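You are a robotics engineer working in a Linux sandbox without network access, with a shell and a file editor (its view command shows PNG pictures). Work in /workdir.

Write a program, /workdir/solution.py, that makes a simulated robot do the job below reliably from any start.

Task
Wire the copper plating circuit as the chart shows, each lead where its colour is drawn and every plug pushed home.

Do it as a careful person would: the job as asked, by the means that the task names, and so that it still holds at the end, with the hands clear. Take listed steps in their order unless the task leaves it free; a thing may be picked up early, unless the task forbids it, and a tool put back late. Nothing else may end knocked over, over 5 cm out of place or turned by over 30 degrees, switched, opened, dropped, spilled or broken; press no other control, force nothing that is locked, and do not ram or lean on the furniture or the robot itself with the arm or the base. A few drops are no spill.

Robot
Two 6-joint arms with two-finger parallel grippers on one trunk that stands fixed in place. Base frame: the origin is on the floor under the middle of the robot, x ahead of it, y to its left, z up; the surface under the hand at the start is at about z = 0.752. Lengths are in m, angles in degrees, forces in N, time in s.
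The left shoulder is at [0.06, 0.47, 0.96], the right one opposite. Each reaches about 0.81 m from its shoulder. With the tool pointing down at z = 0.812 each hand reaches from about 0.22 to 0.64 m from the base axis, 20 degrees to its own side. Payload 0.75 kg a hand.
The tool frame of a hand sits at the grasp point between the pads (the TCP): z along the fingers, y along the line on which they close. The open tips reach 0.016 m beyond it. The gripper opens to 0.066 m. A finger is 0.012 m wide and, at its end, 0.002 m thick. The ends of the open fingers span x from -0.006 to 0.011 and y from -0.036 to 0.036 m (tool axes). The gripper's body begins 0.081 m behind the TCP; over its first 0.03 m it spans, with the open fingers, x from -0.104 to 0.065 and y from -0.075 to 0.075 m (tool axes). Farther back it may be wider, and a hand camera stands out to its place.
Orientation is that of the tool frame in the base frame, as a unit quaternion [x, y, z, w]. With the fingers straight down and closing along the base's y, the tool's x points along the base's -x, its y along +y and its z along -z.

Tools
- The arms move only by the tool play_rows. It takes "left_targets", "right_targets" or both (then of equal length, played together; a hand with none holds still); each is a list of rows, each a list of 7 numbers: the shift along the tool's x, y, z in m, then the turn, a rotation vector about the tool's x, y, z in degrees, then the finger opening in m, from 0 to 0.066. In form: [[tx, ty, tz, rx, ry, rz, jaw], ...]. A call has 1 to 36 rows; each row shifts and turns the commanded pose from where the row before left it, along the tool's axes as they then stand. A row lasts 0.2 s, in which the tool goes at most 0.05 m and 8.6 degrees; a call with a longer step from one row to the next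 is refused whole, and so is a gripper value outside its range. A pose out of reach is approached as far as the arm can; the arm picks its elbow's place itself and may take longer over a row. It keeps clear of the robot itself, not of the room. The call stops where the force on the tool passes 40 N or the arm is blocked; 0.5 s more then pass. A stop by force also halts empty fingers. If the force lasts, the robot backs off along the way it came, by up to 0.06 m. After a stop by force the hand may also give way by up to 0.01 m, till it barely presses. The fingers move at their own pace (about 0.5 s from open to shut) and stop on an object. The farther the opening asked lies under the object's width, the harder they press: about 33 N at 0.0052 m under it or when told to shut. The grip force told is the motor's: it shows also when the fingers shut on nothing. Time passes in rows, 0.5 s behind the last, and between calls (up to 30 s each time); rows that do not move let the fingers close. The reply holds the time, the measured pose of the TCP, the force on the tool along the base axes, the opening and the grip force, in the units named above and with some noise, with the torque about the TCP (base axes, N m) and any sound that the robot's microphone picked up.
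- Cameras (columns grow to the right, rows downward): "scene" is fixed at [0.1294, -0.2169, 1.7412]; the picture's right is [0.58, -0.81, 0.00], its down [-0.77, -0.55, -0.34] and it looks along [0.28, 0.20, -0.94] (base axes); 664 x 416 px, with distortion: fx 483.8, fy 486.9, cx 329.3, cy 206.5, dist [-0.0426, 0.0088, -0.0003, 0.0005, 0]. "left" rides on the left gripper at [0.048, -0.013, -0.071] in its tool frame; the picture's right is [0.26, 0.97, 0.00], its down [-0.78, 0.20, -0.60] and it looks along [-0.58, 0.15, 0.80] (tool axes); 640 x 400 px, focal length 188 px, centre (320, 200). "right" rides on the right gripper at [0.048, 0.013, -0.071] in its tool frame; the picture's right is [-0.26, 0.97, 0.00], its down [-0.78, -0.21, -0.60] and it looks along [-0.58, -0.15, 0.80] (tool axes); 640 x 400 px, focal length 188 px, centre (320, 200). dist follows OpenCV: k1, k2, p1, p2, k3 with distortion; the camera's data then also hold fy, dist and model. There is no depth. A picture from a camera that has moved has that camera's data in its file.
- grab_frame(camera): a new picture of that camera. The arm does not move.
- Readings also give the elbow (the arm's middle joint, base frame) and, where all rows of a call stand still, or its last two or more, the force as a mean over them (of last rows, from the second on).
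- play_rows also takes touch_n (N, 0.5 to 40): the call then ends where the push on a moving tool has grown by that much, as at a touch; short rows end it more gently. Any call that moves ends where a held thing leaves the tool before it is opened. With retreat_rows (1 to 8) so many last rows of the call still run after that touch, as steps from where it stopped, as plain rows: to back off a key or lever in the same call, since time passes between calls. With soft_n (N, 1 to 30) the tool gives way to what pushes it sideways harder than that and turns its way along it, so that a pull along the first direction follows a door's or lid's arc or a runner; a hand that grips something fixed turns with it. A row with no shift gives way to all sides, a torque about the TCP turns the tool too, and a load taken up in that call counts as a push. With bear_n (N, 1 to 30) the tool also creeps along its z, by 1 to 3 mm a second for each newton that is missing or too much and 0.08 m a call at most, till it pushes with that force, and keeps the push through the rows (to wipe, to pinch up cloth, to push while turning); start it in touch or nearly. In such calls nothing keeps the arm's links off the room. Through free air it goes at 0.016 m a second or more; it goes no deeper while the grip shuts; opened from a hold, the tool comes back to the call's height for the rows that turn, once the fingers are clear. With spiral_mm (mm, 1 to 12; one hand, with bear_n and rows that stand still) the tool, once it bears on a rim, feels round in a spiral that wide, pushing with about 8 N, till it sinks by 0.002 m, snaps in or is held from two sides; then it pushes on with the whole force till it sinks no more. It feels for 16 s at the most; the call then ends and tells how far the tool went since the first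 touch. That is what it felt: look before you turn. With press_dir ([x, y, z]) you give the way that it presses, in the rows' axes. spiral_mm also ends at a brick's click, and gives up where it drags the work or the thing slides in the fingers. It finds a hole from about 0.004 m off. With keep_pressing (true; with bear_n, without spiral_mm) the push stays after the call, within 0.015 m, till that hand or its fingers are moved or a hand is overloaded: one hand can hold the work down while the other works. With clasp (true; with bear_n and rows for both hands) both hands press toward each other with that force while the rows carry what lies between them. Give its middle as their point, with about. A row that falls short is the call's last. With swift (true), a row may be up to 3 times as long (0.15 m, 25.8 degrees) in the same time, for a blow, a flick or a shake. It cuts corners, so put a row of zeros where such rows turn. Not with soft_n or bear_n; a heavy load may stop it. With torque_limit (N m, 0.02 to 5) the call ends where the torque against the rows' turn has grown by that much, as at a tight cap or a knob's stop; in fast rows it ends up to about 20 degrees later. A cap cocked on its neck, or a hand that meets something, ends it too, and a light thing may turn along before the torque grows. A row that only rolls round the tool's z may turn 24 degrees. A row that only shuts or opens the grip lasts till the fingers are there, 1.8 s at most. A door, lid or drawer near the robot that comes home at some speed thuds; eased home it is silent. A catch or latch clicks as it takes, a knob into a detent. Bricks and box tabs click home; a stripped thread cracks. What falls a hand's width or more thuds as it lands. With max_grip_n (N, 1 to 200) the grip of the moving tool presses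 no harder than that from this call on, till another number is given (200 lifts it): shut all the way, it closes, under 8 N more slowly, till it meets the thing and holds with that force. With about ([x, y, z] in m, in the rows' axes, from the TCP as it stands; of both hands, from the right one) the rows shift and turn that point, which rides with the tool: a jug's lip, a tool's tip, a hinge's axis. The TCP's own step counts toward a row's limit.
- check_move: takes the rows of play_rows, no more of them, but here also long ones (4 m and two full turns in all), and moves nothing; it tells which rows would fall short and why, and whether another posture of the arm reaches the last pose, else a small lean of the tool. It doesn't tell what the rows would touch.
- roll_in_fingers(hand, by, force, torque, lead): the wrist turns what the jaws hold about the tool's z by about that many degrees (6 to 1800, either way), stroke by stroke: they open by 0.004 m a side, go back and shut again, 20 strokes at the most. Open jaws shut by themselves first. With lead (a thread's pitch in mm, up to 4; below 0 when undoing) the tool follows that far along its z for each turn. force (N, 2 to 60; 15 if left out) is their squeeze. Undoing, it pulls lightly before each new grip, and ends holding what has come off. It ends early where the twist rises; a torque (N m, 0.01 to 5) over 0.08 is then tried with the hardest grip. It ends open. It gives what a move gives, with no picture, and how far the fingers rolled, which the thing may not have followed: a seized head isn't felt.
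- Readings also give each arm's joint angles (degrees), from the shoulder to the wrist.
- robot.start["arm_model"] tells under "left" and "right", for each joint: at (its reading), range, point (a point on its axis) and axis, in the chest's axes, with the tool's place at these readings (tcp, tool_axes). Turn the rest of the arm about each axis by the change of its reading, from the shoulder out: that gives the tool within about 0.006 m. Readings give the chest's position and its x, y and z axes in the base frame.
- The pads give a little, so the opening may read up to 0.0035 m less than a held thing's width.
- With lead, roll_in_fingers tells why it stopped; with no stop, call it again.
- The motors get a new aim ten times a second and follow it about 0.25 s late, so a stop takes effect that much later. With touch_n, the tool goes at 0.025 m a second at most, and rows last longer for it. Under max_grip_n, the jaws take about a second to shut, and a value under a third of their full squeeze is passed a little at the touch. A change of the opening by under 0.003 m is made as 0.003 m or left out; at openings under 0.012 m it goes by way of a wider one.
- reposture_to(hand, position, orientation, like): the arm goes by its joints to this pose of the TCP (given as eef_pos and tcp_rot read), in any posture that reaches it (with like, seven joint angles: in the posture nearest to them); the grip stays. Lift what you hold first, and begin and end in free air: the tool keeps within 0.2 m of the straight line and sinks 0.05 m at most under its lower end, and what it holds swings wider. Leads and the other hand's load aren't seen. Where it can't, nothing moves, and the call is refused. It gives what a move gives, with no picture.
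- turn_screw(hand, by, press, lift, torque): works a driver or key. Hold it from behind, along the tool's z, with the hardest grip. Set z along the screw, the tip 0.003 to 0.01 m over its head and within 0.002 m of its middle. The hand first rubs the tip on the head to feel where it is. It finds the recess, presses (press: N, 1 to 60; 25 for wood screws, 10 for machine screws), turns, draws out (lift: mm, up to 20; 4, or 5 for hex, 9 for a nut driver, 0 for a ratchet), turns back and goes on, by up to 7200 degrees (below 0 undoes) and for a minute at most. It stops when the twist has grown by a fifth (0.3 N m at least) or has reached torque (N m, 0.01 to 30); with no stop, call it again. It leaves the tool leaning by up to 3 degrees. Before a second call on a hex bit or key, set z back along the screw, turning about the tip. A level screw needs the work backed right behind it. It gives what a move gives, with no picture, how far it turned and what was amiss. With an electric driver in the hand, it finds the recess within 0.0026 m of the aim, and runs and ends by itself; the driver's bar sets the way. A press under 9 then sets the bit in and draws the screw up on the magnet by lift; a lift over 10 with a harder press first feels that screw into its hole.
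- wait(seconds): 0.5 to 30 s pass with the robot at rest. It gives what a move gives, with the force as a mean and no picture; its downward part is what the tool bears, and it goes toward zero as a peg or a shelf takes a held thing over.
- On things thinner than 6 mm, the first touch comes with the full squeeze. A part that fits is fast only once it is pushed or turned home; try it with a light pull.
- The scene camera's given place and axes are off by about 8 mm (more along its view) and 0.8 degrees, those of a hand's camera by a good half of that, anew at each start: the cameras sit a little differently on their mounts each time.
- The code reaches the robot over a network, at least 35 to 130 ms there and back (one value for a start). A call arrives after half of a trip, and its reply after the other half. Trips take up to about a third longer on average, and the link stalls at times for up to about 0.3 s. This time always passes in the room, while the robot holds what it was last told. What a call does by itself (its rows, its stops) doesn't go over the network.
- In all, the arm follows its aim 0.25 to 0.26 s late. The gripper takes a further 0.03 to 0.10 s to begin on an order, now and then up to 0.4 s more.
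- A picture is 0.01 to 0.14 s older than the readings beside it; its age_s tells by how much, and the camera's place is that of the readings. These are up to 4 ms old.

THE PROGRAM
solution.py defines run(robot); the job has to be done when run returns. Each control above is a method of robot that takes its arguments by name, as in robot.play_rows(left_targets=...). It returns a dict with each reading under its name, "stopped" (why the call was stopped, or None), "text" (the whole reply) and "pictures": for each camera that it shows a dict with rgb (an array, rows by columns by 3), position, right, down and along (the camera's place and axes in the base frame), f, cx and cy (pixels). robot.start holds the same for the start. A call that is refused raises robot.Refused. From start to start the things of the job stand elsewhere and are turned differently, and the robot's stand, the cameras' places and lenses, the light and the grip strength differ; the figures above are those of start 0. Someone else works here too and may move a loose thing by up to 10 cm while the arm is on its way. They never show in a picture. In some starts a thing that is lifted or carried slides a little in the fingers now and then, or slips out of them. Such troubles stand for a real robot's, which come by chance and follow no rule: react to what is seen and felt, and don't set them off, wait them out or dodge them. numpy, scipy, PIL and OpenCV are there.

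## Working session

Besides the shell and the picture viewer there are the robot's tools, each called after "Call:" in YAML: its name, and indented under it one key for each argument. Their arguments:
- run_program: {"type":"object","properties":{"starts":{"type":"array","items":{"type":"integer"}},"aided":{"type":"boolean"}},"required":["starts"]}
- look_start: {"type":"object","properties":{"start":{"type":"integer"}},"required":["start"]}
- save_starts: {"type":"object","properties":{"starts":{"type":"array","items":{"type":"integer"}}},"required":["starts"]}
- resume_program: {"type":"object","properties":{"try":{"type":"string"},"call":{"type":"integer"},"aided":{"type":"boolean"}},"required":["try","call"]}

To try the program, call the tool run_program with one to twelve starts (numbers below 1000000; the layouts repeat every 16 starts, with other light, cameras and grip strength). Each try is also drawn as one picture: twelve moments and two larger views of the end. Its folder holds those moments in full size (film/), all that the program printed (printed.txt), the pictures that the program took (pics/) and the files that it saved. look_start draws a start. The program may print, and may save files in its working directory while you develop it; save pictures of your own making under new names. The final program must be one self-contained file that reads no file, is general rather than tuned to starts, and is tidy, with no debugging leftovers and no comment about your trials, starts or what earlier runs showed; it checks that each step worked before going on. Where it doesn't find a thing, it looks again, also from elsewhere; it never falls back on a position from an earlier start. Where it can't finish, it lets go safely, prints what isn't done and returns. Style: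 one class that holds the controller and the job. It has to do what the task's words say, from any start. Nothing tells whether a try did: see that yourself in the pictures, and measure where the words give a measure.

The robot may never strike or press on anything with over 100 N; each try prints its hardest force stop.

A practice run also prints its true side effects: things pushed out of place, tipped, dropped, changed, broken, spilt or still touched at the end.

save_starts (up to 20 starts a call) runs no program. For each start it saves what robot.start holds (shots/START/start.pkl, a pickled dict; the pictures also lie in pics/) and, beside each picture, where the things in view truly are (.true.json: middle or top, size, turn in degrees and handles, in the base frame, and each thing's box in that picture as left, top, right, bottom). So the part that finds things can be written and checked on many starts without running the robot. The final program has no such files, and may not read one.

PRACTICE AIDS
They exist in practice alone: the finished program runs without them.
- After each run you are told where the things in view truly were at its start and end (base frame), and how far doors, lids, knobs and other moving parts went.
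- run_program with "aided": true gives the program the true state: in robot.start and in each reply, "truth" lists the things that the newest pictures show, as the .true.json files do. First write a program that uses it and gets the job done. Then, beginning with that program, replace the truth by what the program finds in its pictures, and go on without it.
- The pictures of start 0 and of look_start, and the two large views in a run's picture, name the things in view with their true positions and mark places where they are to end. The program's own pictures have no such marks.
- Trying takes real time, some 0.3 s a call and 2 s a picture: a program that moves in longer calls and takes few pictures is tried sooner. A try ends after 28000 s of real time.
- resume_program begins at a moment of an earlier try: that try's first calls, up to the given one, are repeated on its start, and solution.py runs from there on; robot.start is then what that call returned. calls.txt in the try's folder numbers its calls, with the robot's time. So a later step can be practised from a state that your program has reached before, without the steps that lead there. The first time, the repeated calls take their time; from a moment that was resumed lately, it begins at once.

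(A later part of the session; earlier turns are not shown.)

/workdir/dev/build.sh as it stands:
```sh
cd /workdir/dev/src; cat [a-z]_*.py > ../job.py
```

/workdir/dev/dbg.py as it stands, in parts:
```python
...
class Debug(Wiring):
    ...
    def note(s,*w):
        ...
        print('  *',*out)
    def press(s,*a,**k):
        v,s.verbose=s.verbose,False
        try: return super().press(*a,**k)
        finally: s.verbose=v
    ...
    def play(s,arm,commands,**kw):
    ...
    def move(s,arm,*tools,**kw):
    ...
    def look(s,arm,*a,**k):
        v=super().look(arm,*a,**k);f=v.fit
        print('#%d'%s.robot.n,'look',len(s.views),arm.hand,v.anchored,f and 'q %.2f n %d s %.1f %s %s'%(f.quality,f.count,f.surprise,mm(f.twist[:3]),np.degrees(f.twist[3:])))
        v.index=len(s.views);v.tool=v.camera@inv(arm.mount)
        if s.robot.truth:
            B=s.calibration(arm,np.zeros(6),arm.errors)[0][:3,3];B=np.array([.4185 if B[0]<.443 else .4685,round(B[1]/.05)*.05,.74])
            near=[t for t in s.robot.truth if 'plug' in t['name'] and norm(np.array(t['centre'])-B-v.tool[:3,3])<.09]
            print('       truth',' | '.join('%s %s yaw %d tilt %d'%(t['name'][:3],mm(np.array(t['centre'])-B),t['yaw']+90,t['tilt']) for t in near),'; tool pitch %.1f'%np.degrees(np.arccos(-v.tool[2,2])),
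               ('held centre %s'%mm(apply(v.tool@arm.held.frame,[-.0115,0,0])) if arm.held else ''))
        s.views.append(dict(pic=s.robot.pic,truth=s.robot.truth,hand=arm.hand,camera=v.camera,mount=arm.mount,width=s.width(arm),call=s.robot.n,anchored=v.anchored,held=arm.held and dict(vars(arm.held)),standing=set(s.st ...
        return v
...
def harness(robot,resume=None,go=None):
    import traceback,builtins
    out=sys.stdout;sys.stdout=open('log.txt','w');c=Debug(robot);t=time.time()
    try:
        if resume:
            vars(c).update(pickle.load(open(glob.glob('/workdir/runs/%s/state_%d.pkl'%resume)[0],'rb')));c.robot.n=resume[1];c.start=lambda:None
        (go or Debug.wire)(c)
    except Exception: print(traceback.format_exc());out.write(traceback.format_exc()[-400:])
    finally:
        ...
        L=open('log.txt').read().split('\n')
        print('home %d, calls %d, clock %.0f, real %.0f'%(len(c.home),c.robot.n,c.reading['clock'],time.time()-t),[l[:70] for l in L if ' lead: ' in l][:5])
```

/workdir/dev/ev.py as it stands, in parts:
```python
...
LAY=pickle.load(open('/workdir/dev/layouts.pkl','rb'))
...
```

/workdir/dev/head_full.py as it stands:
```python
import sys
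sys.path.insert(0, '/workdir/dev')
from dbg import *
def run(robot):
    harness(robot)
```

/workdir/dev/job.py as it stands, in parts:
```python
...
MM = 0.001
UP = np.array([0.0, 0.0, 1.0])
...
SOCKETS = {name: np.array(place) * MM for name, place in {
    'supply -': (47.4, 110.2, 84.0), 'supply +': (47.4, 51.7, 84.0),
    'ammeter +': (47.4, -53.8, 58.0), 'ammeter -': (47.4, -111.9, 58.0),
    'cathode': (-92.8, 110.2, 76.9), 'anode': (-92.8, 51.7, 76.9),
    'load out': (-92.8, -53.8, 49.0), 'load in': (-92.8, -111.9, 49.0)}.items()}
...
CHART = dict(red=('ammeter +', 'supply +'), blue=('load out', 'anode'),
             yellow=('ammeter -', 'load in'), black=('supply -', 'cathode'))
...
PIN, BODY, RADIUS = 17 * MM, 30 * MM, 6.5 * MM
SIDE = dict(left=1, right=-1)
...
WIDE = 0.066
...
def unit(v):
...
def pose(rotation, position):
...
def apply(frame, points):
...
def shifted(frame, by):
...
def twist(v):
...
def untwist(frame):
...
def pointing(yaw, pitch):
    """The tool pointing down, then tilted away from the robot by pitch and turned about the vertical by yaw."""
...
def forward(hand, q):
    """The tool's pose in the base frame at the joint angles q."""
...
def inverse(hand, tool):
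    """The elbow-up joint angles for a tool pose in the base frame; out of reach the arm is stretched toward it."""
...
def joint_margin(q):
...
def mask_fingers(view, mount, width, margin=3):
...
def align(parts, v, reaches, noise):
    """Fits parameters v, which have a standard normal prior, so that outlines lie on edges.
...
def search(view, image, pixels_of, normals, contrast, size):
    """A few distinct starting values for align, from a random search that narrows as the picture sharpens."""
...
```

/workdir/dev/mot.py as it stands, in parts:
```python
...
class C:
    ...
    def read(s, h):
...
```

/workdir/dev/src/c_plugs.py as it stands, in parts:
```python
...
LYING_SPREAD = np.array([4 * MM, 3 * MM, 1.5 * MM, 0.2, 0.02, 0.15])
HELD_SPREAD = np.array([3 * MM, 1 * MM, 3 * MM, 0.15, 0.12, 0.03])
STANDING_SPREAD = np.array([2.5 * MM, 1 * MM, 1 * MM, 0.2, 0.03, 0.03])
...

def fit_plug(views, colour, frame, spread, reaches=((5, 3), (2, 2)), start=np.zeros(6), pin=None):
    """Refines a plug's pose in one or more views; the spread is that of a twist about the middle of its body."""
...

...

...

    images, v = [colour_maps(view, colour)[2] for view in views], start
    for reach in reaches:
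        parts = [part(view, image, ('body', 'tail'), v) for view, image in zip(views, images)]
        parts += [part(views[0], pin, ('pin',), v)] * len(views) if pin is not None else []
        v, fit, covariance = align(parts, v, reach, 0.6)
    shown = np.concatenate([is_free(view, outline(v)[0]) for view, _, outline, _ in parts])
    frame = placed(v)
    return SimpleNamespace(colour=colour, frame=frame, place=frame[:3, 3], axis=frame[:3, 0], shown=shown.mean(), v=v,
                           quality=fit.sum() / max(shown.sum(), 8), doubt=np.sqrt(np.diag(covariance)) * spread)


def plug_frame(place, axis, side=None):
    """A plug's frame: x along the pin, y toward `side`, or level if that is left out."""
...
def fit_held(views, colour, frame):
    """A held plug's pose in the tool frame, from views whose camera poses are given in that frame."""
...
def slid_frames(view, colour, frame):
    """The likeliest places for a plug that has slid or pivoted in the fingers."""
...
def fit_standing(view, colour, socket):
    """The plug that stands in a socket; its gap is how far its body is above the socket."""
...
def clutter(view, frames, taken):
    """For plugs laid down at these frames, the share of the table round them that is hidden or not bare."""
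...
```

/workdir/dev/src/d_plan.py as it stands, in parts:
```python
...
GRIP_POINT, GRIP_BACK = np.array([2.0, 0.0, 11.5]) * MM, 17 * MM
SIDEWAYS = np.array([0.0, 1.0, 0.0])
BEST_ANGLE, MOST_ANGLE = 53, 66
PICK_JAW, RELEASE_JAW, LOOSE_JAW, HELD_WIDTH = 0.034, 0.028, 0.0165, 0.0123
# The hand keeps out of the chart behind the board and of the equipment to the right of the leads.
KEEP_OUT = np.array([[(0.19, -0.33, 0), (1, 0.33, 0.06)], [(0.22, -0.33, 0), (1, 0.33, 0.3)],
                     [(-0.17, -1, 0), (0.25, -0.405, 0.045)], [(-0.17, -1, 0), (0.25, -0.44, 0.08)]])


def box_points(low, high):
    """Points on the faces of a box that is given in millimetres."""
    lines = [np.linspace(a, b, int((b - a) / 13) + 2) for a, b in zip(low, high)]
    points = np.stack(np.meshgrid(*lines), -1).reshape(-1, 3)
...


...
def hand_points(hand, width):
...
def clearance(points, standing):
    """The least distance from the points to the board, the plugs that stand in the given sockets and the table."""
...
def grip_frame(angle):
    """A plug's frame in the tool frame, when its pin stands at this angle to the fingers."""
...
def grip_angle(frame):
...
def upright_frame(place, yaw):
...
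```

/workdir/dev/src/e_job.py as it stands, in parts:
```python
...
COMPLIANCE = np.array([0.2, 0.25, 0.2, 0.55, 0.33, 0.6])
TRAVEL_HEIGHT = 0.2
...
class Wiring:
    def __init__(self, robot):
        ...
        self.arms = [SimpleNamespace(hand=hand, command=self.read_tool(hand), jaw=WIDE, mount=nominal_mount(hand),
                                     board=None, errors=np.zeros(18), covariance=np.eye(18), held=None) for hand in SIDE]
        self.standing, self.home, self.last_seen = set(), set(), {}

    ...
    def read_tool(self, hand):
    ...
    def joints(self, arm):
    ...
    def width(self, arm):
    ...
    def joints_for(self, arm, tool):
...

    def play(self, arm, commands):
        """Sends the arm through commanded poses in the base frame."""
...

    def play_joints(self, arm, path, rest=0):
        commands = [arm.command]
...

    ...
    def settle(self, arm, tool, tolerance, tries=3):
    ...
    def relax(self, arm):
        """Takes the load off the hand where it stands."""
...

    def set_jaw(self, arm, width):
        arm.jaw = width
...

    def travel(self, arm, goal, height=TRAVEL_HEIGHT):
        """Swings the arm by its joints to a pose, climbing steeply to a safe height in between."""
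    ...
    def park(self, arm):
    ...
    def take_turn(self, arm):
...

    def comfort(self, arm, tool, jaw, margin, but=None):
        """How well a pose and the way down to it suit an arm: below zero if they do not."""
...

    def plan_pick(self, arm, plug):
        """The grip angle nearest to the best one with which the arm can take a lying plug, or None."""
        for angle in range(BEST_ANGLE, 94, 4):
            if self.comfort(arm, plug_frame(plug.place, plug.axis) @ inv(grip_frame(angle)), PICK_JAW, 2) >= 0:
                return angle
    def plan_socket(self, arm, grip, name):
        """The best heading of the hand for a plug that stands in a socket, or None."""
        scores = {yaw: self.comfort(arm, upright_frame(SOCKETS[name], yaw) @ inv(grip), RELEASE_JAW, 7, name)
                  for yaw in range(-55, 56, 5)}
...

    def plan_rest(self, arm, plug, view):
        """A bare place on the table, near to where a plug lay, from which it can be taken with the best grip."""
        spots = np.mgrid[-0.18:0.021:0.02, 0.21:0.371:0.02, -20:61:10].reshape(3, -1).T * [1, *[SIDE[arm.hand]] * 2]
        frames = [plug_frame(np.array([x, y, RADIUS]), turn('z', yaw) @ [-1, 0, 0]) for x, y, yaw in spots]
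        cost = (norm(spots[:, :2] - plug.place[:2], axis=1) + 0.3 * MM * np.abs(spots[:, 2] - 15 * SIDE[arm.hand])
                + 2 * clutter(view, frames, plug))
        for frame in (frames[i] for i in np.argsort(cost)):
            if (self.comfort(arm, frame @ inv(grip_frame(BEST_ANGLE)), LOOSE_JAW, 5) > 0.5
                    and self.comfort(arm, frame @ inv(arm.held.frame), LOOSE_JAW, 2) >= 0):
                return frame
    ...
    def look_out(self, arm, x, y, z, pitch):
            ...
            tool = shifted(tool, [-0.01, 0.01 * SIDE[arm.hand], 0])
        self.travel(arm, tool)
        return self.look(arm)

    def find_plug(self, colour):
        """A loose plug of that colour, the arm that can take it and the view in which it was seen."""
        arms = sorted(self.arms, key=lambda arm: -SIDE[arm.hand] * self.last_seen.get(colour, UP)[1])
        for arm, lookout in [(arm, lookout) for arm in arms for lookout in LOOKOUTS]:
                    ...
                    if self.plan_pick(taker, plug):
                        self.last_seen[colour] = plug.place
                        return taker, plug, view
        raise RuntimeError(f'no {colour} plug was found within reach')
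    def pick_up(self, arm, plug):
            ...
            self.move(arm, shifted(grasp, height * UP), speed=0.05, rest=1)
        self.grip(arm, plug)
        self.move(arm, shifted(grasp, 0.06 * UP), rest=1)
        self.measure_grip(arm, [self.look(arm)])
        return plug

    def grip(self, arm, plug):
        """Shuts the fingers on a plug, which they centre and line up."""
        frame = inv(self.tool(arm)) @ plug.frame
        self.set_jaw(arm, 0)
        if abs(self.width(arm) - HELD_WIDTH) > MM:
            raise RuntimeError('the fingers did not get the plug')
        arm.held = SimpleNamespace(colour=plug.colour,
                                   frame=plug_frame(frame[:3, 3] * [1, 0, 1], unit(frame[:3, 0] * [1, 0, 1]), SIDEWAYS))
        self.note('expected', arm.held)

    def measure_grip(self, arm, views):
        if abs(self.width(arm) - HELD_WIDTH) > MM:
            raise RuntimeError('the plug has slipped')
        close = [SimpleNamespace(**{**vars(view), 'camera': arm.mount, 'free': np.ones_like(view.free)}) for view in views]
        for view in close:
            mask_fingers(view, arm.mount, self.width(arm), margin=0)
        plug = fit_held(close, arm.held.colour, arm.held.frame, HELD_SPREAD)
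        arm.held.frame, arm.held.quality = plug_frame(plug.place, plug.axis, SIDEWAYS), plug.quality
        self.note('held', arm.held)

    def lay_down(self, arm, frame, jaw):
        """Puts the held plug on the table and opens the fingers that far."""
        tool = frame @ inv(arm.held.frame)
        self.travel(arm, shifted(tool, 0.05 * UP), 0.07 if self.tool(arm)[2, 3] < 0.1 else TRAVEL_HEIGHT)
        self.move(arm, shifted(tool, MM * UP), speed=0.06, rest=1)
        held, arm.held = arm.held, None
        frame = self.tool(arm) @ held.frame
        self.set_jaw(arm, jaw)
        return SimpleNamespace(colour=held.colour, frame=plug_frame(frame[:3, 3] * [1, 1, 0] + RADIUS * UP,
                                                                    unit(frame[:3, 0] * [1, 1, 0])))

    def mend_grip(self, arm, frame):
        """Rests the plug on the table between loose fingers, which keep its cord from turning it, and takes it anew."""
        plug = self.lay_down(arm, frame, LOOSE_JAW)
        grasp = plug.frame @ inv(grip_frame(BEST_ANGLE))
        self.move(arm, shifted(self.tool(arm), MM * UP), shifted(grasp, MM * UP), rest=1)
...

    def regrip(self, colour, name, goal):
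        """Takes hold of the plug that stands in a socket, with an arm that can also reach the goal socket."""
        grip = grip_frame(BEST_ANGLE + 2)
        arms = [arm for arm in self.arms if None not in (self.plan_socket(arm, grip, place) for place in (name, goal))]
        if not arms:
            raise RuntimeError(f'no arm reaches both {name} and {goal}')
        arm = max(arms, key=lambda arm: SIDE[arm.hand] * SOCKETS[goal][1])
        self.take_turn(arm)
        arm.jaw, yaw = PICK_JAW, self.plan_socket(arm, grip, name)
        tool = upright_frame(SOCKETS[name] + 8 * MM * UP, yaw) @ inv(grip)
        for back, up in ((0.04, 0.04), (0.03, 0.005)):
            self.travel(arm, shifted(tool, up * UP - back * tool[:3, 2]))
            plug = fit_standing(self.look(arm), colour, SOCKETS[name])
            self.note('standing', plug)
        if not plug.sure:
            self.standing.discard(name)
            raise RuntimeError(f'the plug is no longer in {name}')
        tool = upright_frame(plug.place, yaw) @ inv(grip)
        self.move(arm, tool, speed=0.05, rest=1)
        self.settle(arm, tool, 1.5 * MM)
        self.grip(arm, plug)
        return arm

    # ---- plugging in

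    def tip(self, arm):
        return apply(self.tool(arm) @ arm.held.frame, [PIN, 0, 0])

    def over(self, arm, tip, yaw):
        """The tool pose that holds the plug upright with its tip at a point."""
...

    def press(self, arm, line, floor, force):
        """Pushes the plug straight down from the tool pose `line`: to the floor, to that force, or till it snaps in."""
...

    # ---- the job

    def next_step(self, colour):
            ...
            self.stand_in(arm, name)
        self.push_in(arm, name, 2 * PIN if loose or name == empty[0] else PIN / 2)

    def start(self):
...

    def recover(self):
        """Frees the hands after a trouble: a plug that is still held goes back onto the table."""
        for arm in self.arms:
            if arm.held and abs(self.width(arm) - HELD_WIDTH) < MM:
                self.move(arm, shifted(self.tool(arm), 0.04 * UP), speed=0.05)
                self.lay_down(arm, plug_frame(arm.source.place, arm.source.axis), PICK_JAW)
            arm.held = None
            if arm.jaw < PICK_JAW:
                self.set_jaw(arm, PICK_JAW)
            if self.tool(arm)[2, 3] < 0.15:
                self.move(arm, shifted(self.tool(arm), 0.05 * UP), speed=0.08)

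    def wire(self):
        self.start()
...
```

```bash
cd /workdir/dev; python3 - <<'EOF'
s=open('src/c_plugs.py').read()
s=s.replace("HELD_SPREAD = np.array([3 * MM, 1 * MM, 3 * MM, 0.15, 0.12, 0.03])","HELD_SPREAD = np.array([3 * MM, 1 * MM, 2.5 * MM, 0.15, 0.06, 0.03])")
s=s.replace("def fit_plug(views, colour, frame, spread, reaches=((5, 3), (2, 2)), start=np.zeros(6), pin=None):","def fit_plug(views, colour, frame, spread, pin=None):")
s=s.replace("for view in views], start\n    for reach in reaches:","for view in views], np.zeros(6)\n    for reach in ((5, 3), (2, 2)):")
s=s.replace("v, fit, covariance = align(parts, v, reach, 0.6)","v, fit, _ = align(parts, v, reach, 0.6)")
s=s.replace("""shown=shown.mean(), v=v,
                           quality=fit.sum() / max(shown.sum(), 8), doubt=np.sqrt(np.diag(covariance)) * spread)""","""shown=shown.mean(),
                           quality=fit.sum() / max(shown.sum(), 8))""")
open('src/c_plugs.py','w').write(s)

s=open('src/d_plan.py').read()
s=s.replace("BEST_ANGLE, MOST_ANGLE = 53, 66\nPICK_JAW, RELEASE_JAW, LOOSE_JAW, HELD_WIDTH = 0.034, 0.028, 0.0165, 0.0123","BEST_ANGLE, MOST_ANGLE = 53, 66\nPICK_JAW, RELEASE_JAW, HELD_WIDTH = 0.034, 0.028, 0.0123")
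s=s.replace("\n\ndef box_points","# The front and the top of the robot's trunk, in the base frame.\nTRUNK = np.array([0.17, 0.838])\n\n\ndef box_points",1).replace("0.08)]])\n\n# The front","0.08)]])\n# The front")
s+='''

def is_firm(frame):
    """Whether a plug at this frame has enough of its body between the pads to be pushed."""
    along, _, across = apply(inv(frame), GRIP_POINT)
    return -25 * MM < along < -9 * MM and abs(across) < 6 * MM
'''
open('src/d_plan.py','w').write(s)

s=open('src/e_job.py').read()
def rep(a,b,new):
    global s
    i=s.index(a);j=s.index(b,i) if b else len(s);s=s[:i]+new+s[j:]
rep("    def play(self","    def play_joints",'''    def play(self, arm, commands, **options):
        """Sends the arm through commanded poses in the base frame."""
        for first in range(0, len(commands), 36):
            part = [arm.command, *commands[first:first + 36]]
            steps = [untwist(inv(before) @ after) for before, after in zip(part, part[1:])]
            rows = [[*map(float, step[:3]), *map(float, np.degrees(step[3:])), float(arm.jaw)] for step in steps]
            self.reading = self.robot.play_rows(**{arm.hand + '_targets': rows}, **options)
            arm.command = part[-1]
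            if self.reading['stopped'] or 'out of reach' in self.reading['text']:
                why = self.reading['stopped'] or 'out of reach'
                self.start_afresh(arm)
                raise RuntimeError(f'the {arm.hand} arm was stopped: {why}')

    def start_afresh(self, arm):
        """After a move that fell short, makes the commanded pose the measured one."""
        arm.command, reading = self.read_tool(arm.hand), self.reading
        if 'commanded pose is now the measured one' not in reading['text']:
            self.reading = self.robot.reposture_to(
                hand=arm.hand, position=reading[arm.hand + '_eef_pos'], orientation=reading[arm.hand + '_tcp_rot'],
                like=reading[arm.hand + '_joint angles'])

''')
rep("    def set_jaw","    def travel",'''    def set_jaw(self, arm, width, force=200):
        arm.jaw = width
        self.play(arm, [arm.command] * 4, max_grip_n=force)

''')
rep("    def comfort","    def plan_pick",'''    def comfort(self, arm, tool, jaw, push=0, but=None):
        """How well a pose, the way down to it and a push from there suit an arm: below zero if they do not."""
        margin = min(joint_margin(self.joints_for(arm, shifted(tool, z * UP))) for z in (0, 0.06)) - 2 - 5 * push
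        if margin < 0:
            return margin
        points = hand_points(arm.hand, jaw)
        room = clearance(apply(tool, points), self.standing - {but}) - 4 * MM
        trunk = (apply(forward(arm.hand, self.joints_for(arm, tool)), points)[:, ::2] - TRUNK).max(1).min()
        low, *others = sorted(np.minimum([margin / 12, room / (8 * MM), (trunk - 0.008 - 0.01 * push) / 0.025], 1))
        return low if low < 0 else low + 0.15 * sum(others)

''')
s=s.replace("inv(grip_frame(angle)), PICK_JAW, 2) >= 0","inv(grip_frame(angle)), PICK_JAW) >= 0").replace("RELEASE_JAW, 7, name)","RELEASE_JAW, 1, name)")
s=s.replace("LOOSE_JAW, 5) > 0.5","HELD_WIDTH) > 0.6").replace("LOOSE_JAW, 2) >= 0","PICK_JAW) >= 0")
rep("        self.grip(arm, plug)\n        self.move(arm, shifted(grasp, 0.06","    def regrip",'''        self.grip(arm, plug)
        arm.held.source = plug
        self.move(arm, shifted(grasp, 0.06 * UP), rest=1)
        self.measure_grip(arm)

    def holds(self, arm):
        return abs(self.width(arm) - HELD_WIDTH) < MM

    def grip(self, arm, plug):
        """Shuts the fingers on a plug, which they centre and line up."""
        frame = inv(self.tool(arm)) @ plug.frame
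        self.set_jaw(arm, 0)
        if not self.holds(arm):
            raise RuntimeError('the fingers did not get the plug')
        frame = plug_frame(frame[:3, 3] * [1, 0, 1], unit(frame[:3, 0] * [1, 0, 1]), SIDEWAYS)
        arm.held = SimpleNamespace(colour=plug.colour, frame=frame, views=[], source=None, socket=None)
        self.note('expected', arm.held)

    def measure_grip(self, arm):
        """Looks where the plug sits in the fingers; tells whether it has slid."""
        if not self.holds(arm):
            raise RuntimeError('the plug has slipped out')
        held, view = arm.held, self.look(arm)
        view = SimpleNamespace(**{**vars(view), 'camera': arm.mount, 'free': np.ones_like(view.free)})
        mask_fingers(view, arm.mount, self.width(arm), margin=0)
        held.views.append(view)
        kept = fit_held(held.views, held.colour, held.frame)
        fresh = max((fit_held([view], held.colour, frame) for frame in slid_frames(view, held.colour, held.frame)),
                    key=lambda plug: plug.quality)
        slid = fresh.quality > kept.quality + 0.08 and norm((fresh.place - kept.place)[:2]) > MM
        plug, held.views = (fresh, [view]) if slid else (kept, held.views)
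        held.frame, held.quality = plug_frame(plug.place, plug.axis, SIDEWAYS), plug.quality
        self.note('held', held, 'SLID' if slid else '', '%.2f %.2f' % (kept.quality, fresh.quality))
        if plug.quality < 0.25 or not is_firm(held.frame):
            raise RuntimeError('the plug does not sit well in the fingers')
        return slid

    def lower(self, arm, frame):
        """Brings the held plug down onto the table."""
        tool = frame @ inv(arm.held.frame)
        self.travel(arm, shifted(tool, 0.05 * UP), 0.07 if self.tool(arm)[2, 3] < 0.1 else TRAVEL_HEIGHT)
        self.move(arm, tool, speed=0.06, rest=1)

    def mend_grip(self, arm, frame):
        """Rests the plug on the table and lets it pivot in a light grip while the hand leans to the best angle."""
        self.lower(arm, frame)
        self.set_jaw(arm, 0, force=3)
        back = -apply(inv(arm.held.frame), GRIP_POINT)[0]
        grip = grip_frame(BEST_ANGLE) @ pose(np.eye(3), [back - GRIP_BACK, 0, 0])
        grasp = frame @ inv(grip)
        self.move(arm, shifted(grasp, -MM * UP), rest=1)
        self.set_jaw(arm, 0)
        arm.held.frame, arm.held.views = grip, []
        self.move(arm, shifted(grasp, 0.06 * UP), rest=1)
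        self.measure_grip(arm)

    def fetch(self, colour, names):
        """Picks up a plug so that it can go into one of these sockets; gives the arm and the first such socket."""
        arm, plug, view = self.find_plug(colour)
        self.pick_up(arm, plug)
        rest = arm.held.rest = self.plan_rest(arm, arm.held.source, view)
        names = [name for name in names if self.plan_socket(arm, grip_frame(BEST_ANGLE + 3), name) is not None]
        if not names:
            raise RuntimeError('the arm that took the plug reaches none of its sockets')
        for mends in (1, 1, 0):
            for name in names[:2 - mends]:
                if grip_angle(arm.held.frame) < MOST_ANGLE and self.plan_socket(arm, arm.held.frame, name) is not None:
                    return arm, name
            if mends:
                self.mend_grip(arm, rest)
        raise RuntimeError('no grip on the plug suits its socket')

''')
rep("    def regrip","    # ---- plugging",'''    def regrip(self, colour, name, goal):
        """Takes hold of the plug that stands in a socket, with an arm that can also reach the goal socket."""
        arms = sorted(self.arms, key=lambda arm: -SIDE[arm.hand] * SOCKETS[goal][1])
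        grips = [grip_frame(angle) for angle in ((40, 47, 54) if name == goal else (52, 45))]
        for arm, grip in [(arm, grip) for grip in grips for arm in arms]:
            if None not in (self.plan_socket(arm, grip, place) for place in (name, goal)):
                break
        else:
            raise RuntimeError(f'no arm reaches both {name} and {goal}')
        self.take_turn(arm)
        arm.jaw, yaw = PICK_JAW, self.plan_socket(arm, grip, name)
        tool = upright_frame(SOCKETS[name] + 8 * MM * UP, yaw) @ inv(grip)
        for back, up in ((0.04, 0.04), (0.03, 0.005)):
            self.travel(arm, shifted(tool, up * UP - back * tool[:3, 2]))
            plug = fit_standing(self.look(arm), colour, SOCKETS[name])
            self.note('standing', plug)
        if not plug.sure:
            self.standing.discard(name)
            raise RuntimeError(f'the plug is no longer in {name}')
        tool = upright_frame(plug.place, yaw) @ inv(grip)
        self.move(arm, tool, speed=0.05, rest=1)
        self.settle(arm, tool, 1.5 * MM)
        self.grip(arm, plug)
        arm.held.socket = name
        return arm

''')
rep("    def press(self","    # ---- the job",'''    def bear_down(self, arm, line, stride, sunk, sway=0):
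        """One step of a push along the vertical through the tool pose `line`; gives how far the hand sank.

        The command follows the hand by what it sank in the step before and spends the rest of the stride on force.
        With a sway, a rotation vector, the plug is also tilted about its pin.
        """
        q, tool, point = self.joints(arm), self.tool(arm), apply(arm.held.frame, [PIN, 0, 0])
        level = shifted(line, (tool[2, 3] - line[2, 3]) * UP)
        pivot = pose(np.eye(3), apply(level, point) + 5 * MM * UP)
        level = pivot @ twist(np.r_[0, 0, 0, np.ones(3) * sway]) @ inv(pivot) @ level
        aligned = self.joints_for(arm, level)
        sink = (self.joints_for(arm, shifted(level, -MM * UP)) - aligned) / MM
        lever = np.array([apply(forward(arm.hand, q + step) - forward(arm.hand, q), point)[2]
                          for step in np.eye(6) * 0.01]) * 100
        bend = -COMPLIANCE * lever / (COMPLIANCE @ lever ** 2)
        self.play_joints(arm, [inverse(arm.hand, arm.command) + sink * sunk + bend * (stride - sunk)
                               + (0.8 if np.any(sway) else 0.5) * (aligned - q)])
        self.note('press', self.tip(arm) - min(SOCKETS.values(), key=lambda p: norm(p - self.tip(arm))), np.degrees(untwist(self.tool(arm) @ inv(line))[3:]))
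        return np.clip(tool[2, 3] - self.tool(arm)[2, 3], 0, 5 * MM)

    def load(self, arm):
        return self.reading[arm.hand + '_ft_force'][2]

    def press(self, arm, line, floor, force):
        """Pushes the plug straight down till its tip is at the floor or it rests with that force."""
        sunk = 0
        for _ in range(15):
            sunk = self.bear_down(arm, line, 3.5 * MM, sunk)
            if self.tip(arm)[2] < floor or (self.load(arm) > force and sunk < 0.5 * MM):
                return

    def rock_home(self, arm, floor):
        """Pushes the plug down its socket, rocking it a little where it binds; tells whether it snapped in."""
        line, sunk, rocks = self.tool(arm), 0, 0
        while rocks < 18 and self.tip(arm)[2] > floor:
            sway = np.sin(2.1 * rocks) * line[:3, 1] + 0.6 * np.sin(1.2 * rocks) * np.cross(line[:3, 1], UP)
            stride = np.clip(min(15 + rocks, 25) - self.load(arm), -2, 4) * 1.5 * MM
            sunk = self.bear_down(arm, line, stride + sunk / 2, sunk, sway * np.radians(min(1.4 + 0.12 * rocks, 3)))
            if 'snap' in self.reading['text']:
                return True
            rocks += rocks > 0 or self.load(arm) > 11
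        return False

    def find_hole(self, arm, socket, yaw):
        """Sets the tip down, each time where the hole is most likely to be, until it sinks in."""
        spots = np.mgrid[-6:6.1:0.5, -6:6.1:0.5, 0:1].reshape(3, -1).T * MM
        along = unit((self.tip(arm) - (self.tool(arm) @ arm.mount)[:3, 3]) * [1, 1, 0])
        prior = np.exp(-0.5 * (((spots @ along + MM) / (1.3 * MM)) ** 2 + (spots @ np.cross(along, UP) / MM) ** 2)) + 0.003
        reach, likely = np.exp(-0.5 * (norm(spots[:, None] - spots, axis=2) / MM) ** 2), prior
        for count in range(1, 15):
            aim = socket + spots[(reach @ likely).argmax()]
            for height in (6 * MM, 2 * MM):
                self.move(arm, self.over(arm, aim + height * UP, yaw), speed=0.03)
            self.note('peck', aim - socket, self.tip(arm) - socket)
            self.press(arm, self.over(arm, aim, yaw), socket[2] - 4 * MM, 7)
            if -4 * MM < (self.tip(arm) - socket)[2] < -0.7 * MM:
                self.press(arm, self.tool(arm), socket[2] - 4 * MM, 12)
            tip = self.tip(arm) - socket
            self.note('pecked', tip)
            if tip[2] < -4 * MM:
                return
            likely = likely * (1 - 0.9 * np.exp(-(norm(spots[:, :2] - tip[:2], axis=1) / (1.4 * MM)) ** 4))
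            self.move(arm, shifted(self.tool(arm), 12 * MM * UP), speed=0.05, rest=1)
            if (count % 4 == 0 or tip[2] > 3 * MM or not self.holds(arm)) and self.measure_grip(arm):
                likely = prior
        raise RuntimeError('the pin did not find the hole')

    def stand_in(self, arm, name):
        """Carries the held plug to a socket and gets its pin into the hole."""
        arm.held.views, arm.held.socket = [], None
        for height in (45 * MM, 26 * MM, 12 * MM):
            yaw = self.plan_socket(arm, arm.held.frame, name)
            if yaw is None:
                raise RuntimeError(f'the grip on the plug does not suit {name}')
            self.travel(arm, self.over(arm, SOCKETS[name] + height * UP, yaw))
            self.measure_grip(arm)
        self.find_hole(arm, SOCKETS[name], yaw)
        arm.held.socket = name
        self.standing.add(name)

    def let_go(self, arm):
        """Leaves the plug where it is and draws the hand back."""
        self.relax(arm)
        self.set_jaw(arm, RELEASE_JAW)
        arm.held, tool = None, self.tool(arm)
        self.move(arm, shifted(tool, -0.035 * tool[:3, 2] + 0.01 * UP), speed=0.08, rest=1)

    def push_in(self, arm, name, depth):
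        """Pushes the plug down its socket, lets go and looks whether it is home."""
        colour, snapped = arm.held.colour, self.rock_home(arm, SOCKETS[name][2] - depth)
        self.let_go(arm)
        plug = fit_standing(self.look(arm), colour, SOCKETS[name])
        self.note('standing', snapped, plug)
        if snapped or (plug.sure and plug.gap < 1.5 * MM):
            self.home.add(name)

''')
s=s.replace("2 * PIN if loose or name == empty[0] else PIN / 2)","2 * PIN if loose or name == empty[0] else 7 * MM)")
rep("    def recover","    def wire",'''    def recover(self):
        """Frees the hands after a trouble: a plug that is still carried goes back onto the table."""
        for arm in self.arms:
            if arm.held and self.holds(arm) and not arm.held.socket:
                self.move(arm, shifted(self.tool(arm), 0.03 * UP), speed=0.05)
                self.lower(arm, shifted(getattr(arm.held, 'rest', None) if hasattr(arm.held, 'rest') else plug_frame(arm.held.source.place, arm.held.source.axis), 2 * MM * UP))
            if arm.jaw == 0:
                self.let_go(arm)
            if self.tool(arm)[2, 3] < 0.12:
                self.move(arm, shifted(self.tool(arm), 0.04 * UP), speed=0.08)

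''')
open('src/e_job.py','w').write(s)
s=open('dbg.py').read()
s=s.replace("""    def press(s,*a,**k):
        v,s.verbose=s.verbose,False
        try: return super().press(*a,**k)""","""    def bear_down(s,*a,**k):
        v,s.verbose=s.verbose,False
        try: return super().bear_down(*a,**k)""")
s=s.replace("held=arm.held and dict(vars(arm.held))","held=arm.held and dict(colour=arm.held.colour,frame=arm.held.frame)")
s=s.replace("except Exception: print(traceback.format_exc());out.write(traceback.format_exc()[-400:])","except Exception as e: print(traceback.format_exc());out.write('CRASH '+repr(e)[:150])")
s=s.replace("print('home %d","print(' home %d")
open('dbg.py','w').write(s)
EOF
sh build.sh; python3 -c "import job"; cat > t27.py <<'EOF'
from ev import *
class R: start=pickle.load(open('/workdir/shots/0/start.pkl','rb'))
c=Wiring(R)
for B in sorted({(round(l['B'][0],2),round(l['B'][1],2)) for l in LAY.values()}):
    print(B)
    for arm in c.arms:
        arm.board=pose(np.eye(3),[B[0]-.002,B[1],.74])
        print('  ',arm.hand[0],' '.join('%s:%s'%(n[:3]+n[-1],''.join('#' if c.plan_socket(arm,grip_frame(a),n) is not None else '.' for a in(40,47,52,56,60,65))) for n in SOCKETS))
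EOF
python3 t27.py
```

```text
(np.float64(0.42), np.float64(-0.15))
   l sup-:###### sup+:#####. amm+:...... amm-:...... cate:###### anoe:###### loat:...... loan:......
   r sup-:###### sup+:#####. amm+:###### amm-:###### cate:###### anoe:###### loat:#####. loan:######
(np.float64(0.42), np.float64(-0.1))
   l sup-:###### sup+:#####. amm+:...... amm-:...... cate:###### anoe:###### loat:#####. loan:......
   r sup-:#####. sup+:###### amm+:###### amm-:###### cate:###### anoe:###### loat:#####. loan:######
(np.float64(0.42), np.float64(-0.05))
   l sup-:#####. sup+:#####. amm+:#####. amm-:...... cate:###### anoe:###### loat:#####. loan:######
   r sup-:#####. sup+:###### amm+:###### amm-:###### cate:###### anoe:###### loat:#####. loan:######
(np.float64(0.42), np.float64(-0.0))
   l sup-:###### sup+:###### amm+:#####. amm-:.####. cate:###### anoe:###### loat:#####. loan:######
   r sup-:#####. sup+:###### amm+:###### amm-:###### cate:###### anoe:###### loat:#####. loan:######
(np.float64(0.47), np.float64(-0.1))
   l sup-:#####. sup+:#####. amm+:...... amm-:...... cate:###### anoe:###### loat:####.. loan:......
   r sup-:#####. sup+:###### amm+:###### amm-:###### cate:###### anoe:###### loat:###### loan:######
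(np.float64(0.47), np.float64(-0.0))
   l sup-:###### sup+:###### amm+:#####. amm-:...... cate:###### anoe:###### loat:###### loan:######
   r sup-:...... sup+:#####. amm+:###### amm-:###### cate:###### anoe:###### loat:###### loan:######
(np.float64(0.47), np.float64(0.05))
   l sup-:###### sup+:###### amm+:#####. amm-:#####. cate:###### anoe:###### loat:###### loan:######
   r sup-:...... sup+:..#.## amm+:#####. amm-:###### cate:###### anoe:###### loat:###### loan:######
```

```bash
cd /workdir/dev; python3 - <<'EOF'
s=open('src/e_job.py').read()
s=s.replace("""        if plug.quality < 0.25 or not is_firm(held.frame):
            raise RuntimeError('the plug does not sit well in the fingers')""","""        if plug.quality < 0.25:
            raise RuntimeError('the plug is not to be seen in the fingers')""")
s=s.replace("    def plan_rest(self, arm, plug, view):","    def plan_rest(self, arm):")
s=s.replace("""        spots = np.mgrid[-0.18:0.021:0.02""","""        plug = self.last_seen[arm.held.colour]
        spots = np.mgrid[-0.18:0.021:0.02""")
s=s.replace("2 * clutter(view, frames, plug))","2 * clutter(arm.survey, frames, plug))")
s=s.replace("""        self.travel(arm, tool)
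        return self.look(arm)
""","""        self.travel(arm, tool)
        view = self.look(arm)
        if y > 0.2:
            arm.survey = view
        return view
""")
s=s.replace("held=None) for hand in SIDE]","held=None,\n                                     survey=None) for hand in SIDE]")
s=s.replace("-SIDE[arm.hand] * self.last_seen.get(colour, UP)[1])","-SIDE[arm.hand] * self.last_seen[colour].place[1]) if colour in self.last_seen else self.arms")
s=s.replace("""                        self.last_seen[colour] = plug.place
                        return taker, plug, view""","""                        self.last_seen[colour] = plug
                        return taker, plug""")
s=s.replace("self.last_seen[colour] = plug.place","self.last_seen[colour] = plug")
s=s.replace("the arm that can take it and the view in which it was seen","and the arm that can take it").replace("colour, and the","colour and the")
s=s.replace("        arm.held.source = plug\n","").replace("views=[], source=None, socket=None","views=[], socket=None")
s=s.replace("""        arm, plug, view = self.find_plug(colour)
        self.pick_up(arm, plug)
        rest = arm.held.rest = self.plan_rest(arm, arm.held.source, view)
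""","""        arm, plug = self.find_plug(colour)
        self.pick_up(arm, plug)
""")
s=s.replace("self.mend_grip(arm, rest)","self.mend_grip(arm, self.plan_rest(arm))")
i=s.index("self.lower(arm, shifted(getattr");j=s.index("\n",i)
s=s[:i]+"self.lower(arm, shifted(self.plan_rest(arm), 2 * MM * UP))"+s[j:]
s=s.replace("self.push_in(arm, name, 2 * PIN if loose or name == empty[0] else 7 * MM)","self.push_in(arm, name, 2 * PIN if (loose or name == empty[0]) and is_firm(arm.held.frame) else 7 * MM)")
s=s.replace("""        for arm in self.arms:
            self.park(arm)
""","""        self.inspect()
        for arm in self.arms:
            self.park(arm)

    def inspect(self):
        for arm in self.arms:
            self.take_turn(arm)
            arm.jaw = WIDE
            for x, z, pitch in ((-0.07, 0.2, 30), (-0.15, 0.18, 30)):
                self.travel(arm, pose(pointing(0, pitch), [x, 0.08 * SIDE[arm.hand], z]), 0.25)
                view = self.look(arm)
                for colour, names in CHART.items():
                    for name in names:
                        self.note('inspect', name, fit_standing(view, colour, SOCKETS[name]))
""")
open('src/e_job.py','w').write(s)
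EOF
sh build.sh; python3 -c "import job"; cp head_full.py ../solution.py
cat > sm.sh <<'EOF'
# short story of a run
grep "CHECKP\|lead: \|\* held\|pecked\|\* standing\|snap\|stopped\|heard\|Error\|reach" /workdir/runs/$1/log.txt | python3 -c "
import sys,re
out=''
for l in sys.stdin:
    l=l.rstrip()
    if 'CHECKP' in l: out+='\n'+l[11:]+':'
    elif '* held' in l: m=re.search(r'ang ([\d.-]+).*q ([\d.]+) (SLID)?',l);out+=' h%.0f/%s%s'%(float(m[1]),m[2][1:],'!SLID' if m[3] else '')
    elif 'pecked' in l: out+=' p%.0f'%float(re.findall(r'-?\d+\.\d*',l)[2])
    elif '* standing' in l: m=re.search(r' q ([\d.]+).*gap (.*)',l);out+=' s%s/%s'%(m[2],m[1][1:])
    elif 'snap' in l: out+=' SNAP(%s %.0fN)'%(l.split()[0],float(re.search(r'F \[.*?, .*?, (.*?)\]',l)[1]))
    elif l.startswith('#'): out+=' {'+l.split()[0]+' '+re.sub(r'.* w [\d.]+ [\d.-]+','',l).strip()[:150]+'}'
    else: out+=' <'+l[:90]+'>'
print(out)"
EOF
```

```text
(no output)
```

Call:
run_program:
  starts: [112,101,114,115]
  aided: true

```text
start 112: the program ran to its end; ended at 618 s after 489 calls; force stops 0; side effects: none; picture: runs/015_start112/film.png
truly, at the start (base frame, m): red test lead middle [0.518, 0.172, 0.742]; red banana plug middle [0.385, 0.221, 0.747], turned -108.0 degrees; red banana plug middle [0.371, 0.179, 0.747], turned -108.0 degrees; yellow test lead middle [0.406, -0.293, 0.743]; yellow banana plug middle [0.265, -0.257, 0.747], turned -96.0 degrees; yellow banana plug middle [0.261, -0.3, 0.747], turned -96.0 degrees; blue test lead middle [0.387, 0.249, 0.742]; blue banana plug middle [0.298, 0.222, 0.747], turned -126.0 degrees; blue banana plug middle [0.272, 0.187, 0.747], turned -126.0 degrees; black test lead middle [0.563, -0.408,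 0.742]; black banana plug middle [0.427, -0.37, 0.747], turned -106.0 degrees; black banana plug middle [0.415, -0.412, 0.747], turned -106.0 degrees; wiring chart middle [0.696, -0.11, 0.873], turned -90.0 degrees; centrifuge rotor middle [0.335, -0.525, 0.761], turned -90.0 degrees; centrifuge lid middle [0.555, -0.525, 0.777], turned -90.0 degrees
truly, at the end (base frame, m): red test lead middle [0.54, -0.045, 0.828]; red banana plug middle [0.465, 0.002, 0.836], turned -145.0 degrees; red banana plug middle [0.465, -0.102, 0.81], turned -124.0 degrees; yellow test lead middle [0.434, -0.212, 0.805]; yellow banana plug middle [0.465, -0.16, 0.81], turned -90.0 degrees; yellow banana plug middle [0.326, -0.16, 0.8], turned 46.0 degrees; blue test lead middle [0.38, 0.008, 0.822]; blue banana plug middle [0.326, 0.002, 0.828], turned -86.0 degrees; blue banana plug middle [0.326, -0.102, 0.8], turned -111.0 degrees; black test lead middle [0.462, 0.019, 0.85]; black banana plug middle [0.465, 0.06, 0.836], turned -66.0 degrees; black banana plug middle [0.326, 0.06, 0.828], turned -23.0 degrees; centrifuge rotor middle [0.335, -0.525, 0.761], turned -90.0 degrees; centrifuge lid middle [0.555, -0.525, 0.777], turned -90.0 degrees; red bottle cap middle [0.515, 0.538, 0.76], turned -90.0 degrees; bench centrifuge middle [0.445, -0.725, 0.796], turned -90.0 degrees
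 home 8, calls 489, clock 618, real 1282 ['red lead: the pin did not find the hole', 'blue lead: the left arm was stopped: out of reach']

start 101: the program ran to its end; ended at 675 s after 463 calls; force stops 0; side effects: none; picture: runs/015_start101/film.png
truly, at the start (base frame, m): red test lead middle [0.48, 0.239, 0.743]; red banana plug middle [0.335, 0.242, 0.747], turned -83.0 degrees; red banana plug middle [0.341, 0.2, 0.747], turned -78.0 degrees; yellow test lead middle [0.427, -0.249, 0.743]; yellow banana plug middle [0.292, -0.195, 0.747], turned -103.0 degrees; yellow banana plug middle [0.282, -0.237, 0.747], turned -103.0 degrees; blue test lead middle [0.46, 0.329, 0.743]; blue banana plug middle [0.31, 0.347, 0.747], turned -97.0 degrees; blue banana plug middle [0.326, 0.3, 0.747], turned -80.0 degrees; black test lead middle [0.485, -0.354, 0.742]; black banana plug middle [0.359, -0.302, 0.747], turned -118.0 degrees; black banana plug middle [0.338, -0.341, 0.747], turned -118.0 degrees; centrifuge rotor middle [0.335, -0.475, 0.761], turned -90.0 degrees
truly, at the end (base frame, m): red test lead middle [0.545, 0.005, 0.815]; red banana plug middle [0.465, 0.052, 0.836], turned -90.0 degrees; red banana plug middle [0.465, -0.052, 0.81], turned -109.0 degrees; yellow test lead middle [0.434, -0.168, 0.81]; yellow banana plug middle [0.465, -0.11, 0.81], turned -89.0 degrees; yellow banana plug middle [0.326, -0.11, 0.8], turned 25.0 degrees; blue test lead middle [0.396, 0.011, 0.824]; blue banana plug middle [0.326, 0.052, 0.828], turned -135.0 degrees; blue banana plug middle [0.326, -0.052, 0.8], turned -125.0 degrees; black test lead middle [0.493, -0.08, 0.82]; black banana plug middle [0.465, 0.11, 0.836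], turned -57.0 degrees; black banana plug middle [0.433, -0.254, 0.747], turned 70.0 degrees; centrifuge rotor middle [0.335, -0.475, 0.761], turned -90.0 degrees; centrifuge lid middle [0.555, -0.475, 0.777], turned -90.0 degrees; red bottle cap middle [0.515, 0.588, 0.76], turned -90.0 degrees; bench centrifuge middle [0.445, -0.675, 0.796], turned -90.0 degrees
 home 7, calls 463, clock 675, real 1580 ['black lead: the grip on the plug does not suit cathode', 'black lead: the grip on the plug does not suit cathode', 'black lead: the grip on the plug does not suit cathode', 'black lead: the grip on the plug does not suit cathode', 'black lead: the grip on the plug does not suit cathode']

start 114: the program ran to its end; ended at 602 s after 416 calls; force stops 0; side effects: none; picture: runs/015_start114/film.png
truly, at the start (base frame, m): red test lead middle [0.591, 0.305, 0.743]; red banana plug middle [0.452, 0.263, 0.747], turned -64.0 degrees; red banana plug middle [0.471, 0.224, 0.747], turned -65.0 degrees; yellow test lead middle [0.613, -0.201, 0.742]; yellow banana plug middle [0.466, -0.211, 0.747], turned -68.0 degrees; yellow banana plug middle [0.482, -0.252, 0.747], turned -68.0 degrees; blue test lead middle [0.495, 0.3, 0.743]; blue banana plug middle [0.365, 0.33, 0.747], turned -115.0 degrees; blue banana plug middle [0.346, 0.29, 0.747], turned -114.0 degrees; black test lead middle [0.541, -0.289, 0.743]; black banana plug middle [0.397, -0.274, 0.747], turned -87.0 degrees; black banana plug middle [0.399, -0.318, 0.747], turned -87.0 degrees
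truly, at the end (base frame, m): red test lead middle [0.591, 0.011, 0.829]; red banana plug middle [0.515, 0.052, 0.836], turned -134.0 degrees; red banana plug middle [0.515, -0.052, 0.81], turned -115.0 degrees; yellow test lead middle [0.487, -0.163, 0.805]; yellow banana plug middle [0.515, -0.11, 0.81], turned -36.0 degrees; yellow banana plug middle [0.376, -0.11, 0.8], turned 0.0 degrees; blue test lead middle [0.496, 0.053, 0.858]; blue banana plug middle [0.376, -0.052, 0.8], turned -74.0 degrees; blue banana plug middle [0.551, 0.193, 0.755], turned 152.0 degrees; black test lead middle [0.5, 0.064, 0.872]; black banana plug middle [0.515, 0.11, 0.836], turned -57.0 degrees; black banana plug middle [0.376, 0.11, 0.828], turned -51.0 degrees; centrifuge rotor middle [0.385, -0.475, 0.761], turned -90.0 degrees; centrifuge lid middle [0.605, -0.475, 0.777], turned -90.0 degrees; red bottle cap middle [0.565, 0.588, 0.76], turned -90.0 degrees; bench centrifuge middle [0.495, -0.675, 0.796], turned -90.0 degrees
 home 7, calls 416, clock 602, real 1306 ['blue lead: no grip on the plug suits its socket', 'blue lead: the plug is not where it was', 'blue lead: the plug is not where it was', 'blue lead: the plug is not where it was', 'blue lead: no blue plug was found within reach']

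start 115: the program ran to its end; ended at 587 s after 433 calls; force stops 0; side effects: none; picture: runs/015_start115/film.png
truly, at the start (base frame, m): red test lead middle [0.481, 0.182, 0.743]; red banana plug middle [0.335, 0.19, 0.747], turned -86.0 degrees; red banana plug middle [0.34, 0.146, 0.747], turned -85.0 degrees; yellow test lead middle [0.42, -0.262, 0.742]; yellow banana plug middle [0.273, -0.245, 0.747], turned -80.0 degrees; yellow banana plug middle [0.281, -0.288, 0.747], turned -80.0 degrees; blue test lead middle [0.476, 0.229, 0.743]; blue banana plug middle [0.336, 0.273, 0.747], turned -101.0 degrees; blue banana plug middle [0.333, 0.228, 0.747], turned -95.0 degrees; black test lead middle [0.578, -0.331, 0.743]; black banana plug middle [0.433, -0.335, 0.747], turned -80.0 degrees; black banana plug middle [0.441, -0.378, 0.747], turned -80.0 degrees; wiring chart middle [0.751, 0.051, 0.873], turned -107.0 degrees
truly, at the end (base frame, m): red test lead middle [0.549, -0.043, 0.821]; red banana plug middle [0.465, 0.002, 0.836], turned -98.0 degrees; red banana plug middle [0.465, -0.102, 0.81], turned -124.0 degrees; yellow test lead middle [0.442, -0.213, 0.81]; yellow banana plug middle [0.465, -0.16, 0.81], turned -90.0 degrees; yellow banana plug middle [0.326, -0.16, 0.8], turned 0.0 degrees; blue test lead middle [0.421, -0.014, 0.817]; blue banana plug middle [0.326, -0.102, 0.8], turned 159.0 degrees; blue banana plug middle [0.519, -0.042, 0.799], turned 7.0 degrees; black test lead middle [0.454, 0.012, 0.852]; black banana plug middle [0.465, 0.06, 0.836], turned -65.0 degrees; black banana plug middle [0.326, 0.06, 0.828], turned -26.0 degrees; centrifuge rotor middle [0.335, -0.525, 0.761],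 turned -90.0 degrees; centrifuge lid middle [0.555, -0.525, 0.777], turned -90.0 degrees; red bottle cap middle [0.515, 0.538, 0.76], turned -90.0 degrees; bench centrifuge middle [0.445, -0.725, 0.796], turned -90.0 degrees
 home 7, calls 433, clock 587, real 1183 ['blue lead: no blue plug was found within reach', 'blue lead: no blue plug was found within reach', 'blue lead: no blue plug was found within reach', 'blue lead: no blue plug was found within reach', 'blue lead: no blue plug was found within reach']
```

```bash
cd /workdir; for r in runs/015*; do echo $r; sh dev/sm.sh $(basename $r); done
```

```text
runs/015_start101

red 6: h57/.63 h61/.63 h62/.64 h62/.63 p1 p1 p1 p1 h62/.63 p-5 SNAP(#63 21N) s0.8/.67
red 67: h78/.64 h55/.58 h57/.56 h58/.51 h59/.52 p-5 SNAP(#101 12N) s0.7/.68
blue 105: h54/.51 h56/.47 h57/.49 h56/.49 p-0 p-0 p-5 SNAP(#143 12N) s0.9/.47
blue 147: h62/.60 h64/.45 h65/.49 h65/.46 p-0 p-0 p-1 p-0 h66/.47 p-5 SNAP(#201 9N) s0.7/.59
yellow 205: h55/.64 h56/.59 h56/.58 h55/.58 p-5 SNAP(#232 12N) s0.8/.63
yellow 236: h54/.65 h55/.54 h53/.53 h53/.54 p-0 p-5 SNAP(#267 20N) s2.0/.59
black 271: h59/.67 h60/.64 h60/.64 h60/.65 p-4 SNAP(#298 13N) s0.6/.74
black 302: h68/.64 h58/.62 h60/.67 <black lead: the grip on the plug does not suit cathode>
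black 329: h59/.70 h62/.70 <black lead: the grip on the plug does not suit cathode>
black 349: h58/.66 h59/.66 <black lead: the grip on the plug does not suit cathode>
black 369: h60/.69 h54/.60 h55/.63 h61/.64 <black lead: the grip on the plug does not suit cathode>
black 398: h60/.68 h56/.60 h58/.63 <black lead: the grip on the plug does not suit cathode>
black 425: h59/.67 h56/.66 h59/.70 <black lead: the grip on the plug does not suit cathode>
runs/015_start112

red 6: h52/.54 h52/.53 h55/.61 h56/.59 p1 p0 p-5 SNAP(#42 13N) s0.9/.53
red 46: h69/.56 h54/.47 h53/.43 h53/.38 h55/.38 p0 p0 p0 p0 h56/.38 p0 p0 p0 p0 h57/.40 p0 p0 p0 p0 h57/.40 p0 p0 <red lead: the pin did not find the hole>
red 167: h51/.53 h52/.48 h53/.52 h53/.52 p-0 p-5 SNAP(#204 17N) s0.7/.63
blue 208: h78/.51 h55/.49 h55/.42 h55/.39 h60/.41 p0 p0 p0 p0 h64/.42 p0 p1 p-10 <blue lead: the left arm was stopped: out of reach>
blue 283: s7.5/.53 s7.0/.49 SNAP(#299 17N) s2.1/.45
blue 303: h58/.58 h60/.47 h59/.45 h60/.45 p-5 SNAP(#334 17N) s0.5/.57
yellow 338: h54/.62 h52/.54 h54/.56 h55/.54 p-5 SNAP(#366 14N) s0.9/.66
yellow 370: h54/.68 h56/.45 h55/.51 h54/.51 p-6 SNAP(#396 12N) s0.9/.54
black 400: h54/.70 h54/.65 h54/.68 h54/.67 p-5 SNAP(#433 15N) s0.1/.79
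black 437: h72/.65 h56/.58 h56/.45 h60/.54 h66/.60 p-4 SNAP(#474 15N) s-0.1/.77
runs/015_start114

red 6: h54/.65 h54/.64 h54/.63 h55/.65 p-4 SNAP(#34 15N) s0.6/.64
red 38: h53/.49 h52/.57 h52/.54 h52/.54 p-5 SNAP(#64 13N) s0.7/.63
blue 68: h90/.36 h72/.59!SLID h73/.57!SLID <blue lead: no grip on the plug suits its socket>
blue 101: h81/.56 h56/.60 h60/.58 h60/.58 h60/.58 p-4 SNAP(#136 11N) s0.8/.51
blue 140: <blue lead: the plug is not where it was>
blue 147: <blue lead: the plug is not where it was>
blue 154: <blue lead: the plug is not where it was>
blue 161: <blue lead: no blue plug was found within reach>
blue 186: <blue lead: the plug is not where it was>
yellow 194: h71/.62 h66/.65!SLID h68/.53 h71/.52 h71/.56 p-5 SNAP(#230 13N) s-0.1/.67
yellow 234: h70/.49 h65/.64!SLID h66/.46 h66/.45 h66/.42 p-0 p-0 p-0 p-4 SNAP(#285 16N) s-1.0/.39
black 289: h54/.68 h58/.69 h58/.69 h58/.67 p-4 s7.0/.82
black 318: s4.6/.62 s7.3/.64 h52/.56 h51/.55 h51/.60 p-4 SNAP(#342 12N) s0.6/.74
black 346: h71/.67 h57/.67 h60/.65 h62/.64 h65/.70 p0 p0 p-6 SNAP(#401 23N) s-0.0/.80
runs/015_start115

red 6: h53/.62 h54/.60 h55/.61 h55/.62 p1 p2 p-9 SNAP(#47 12N) s0.9/.59
red 51: h53/.62 h53/.48 h53/.49 h53/.51 p-9 SNAP(#81 12N) s1.1/.62
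blue 85: h56/.57 h57/.50 h57/.49 h58/.48 p-4 SNAP(#116 15N) s0.9/.48
blue 120: <blue lead: no blue plug was found within reach>
blue 145: <blue lead: no blue plug was found within reach>
blue 171: <blue lead: no blue plug was found within reach>
blue 197: <blue lead: no blue plug was found within reach>
blue 223: <blue lead: no blue plug was found within reach>
blue 249: <blue lead: no blue plug was found within reach>
yellow 275: h58/.65 h58/.65 h58/.60 h57/.61 p1 p-5 SNAP(#306 18N) s0.8/.70
yellow 310: h53/.67 h54/.39 h54/.37 h55/.36 p-5 SNAP(#339 14N) s1.9/.51
black 343: h57/.71 h58/.62 h58/.61 h57/.63 p1 p-5 SNAP(#375 12N) s0.5/.76
black 379: h67/.74 h58/.73 h61/.63 h61/.58 h62/.64 p0 p-4 SNAP(#418 10N) s0.0/.73
```

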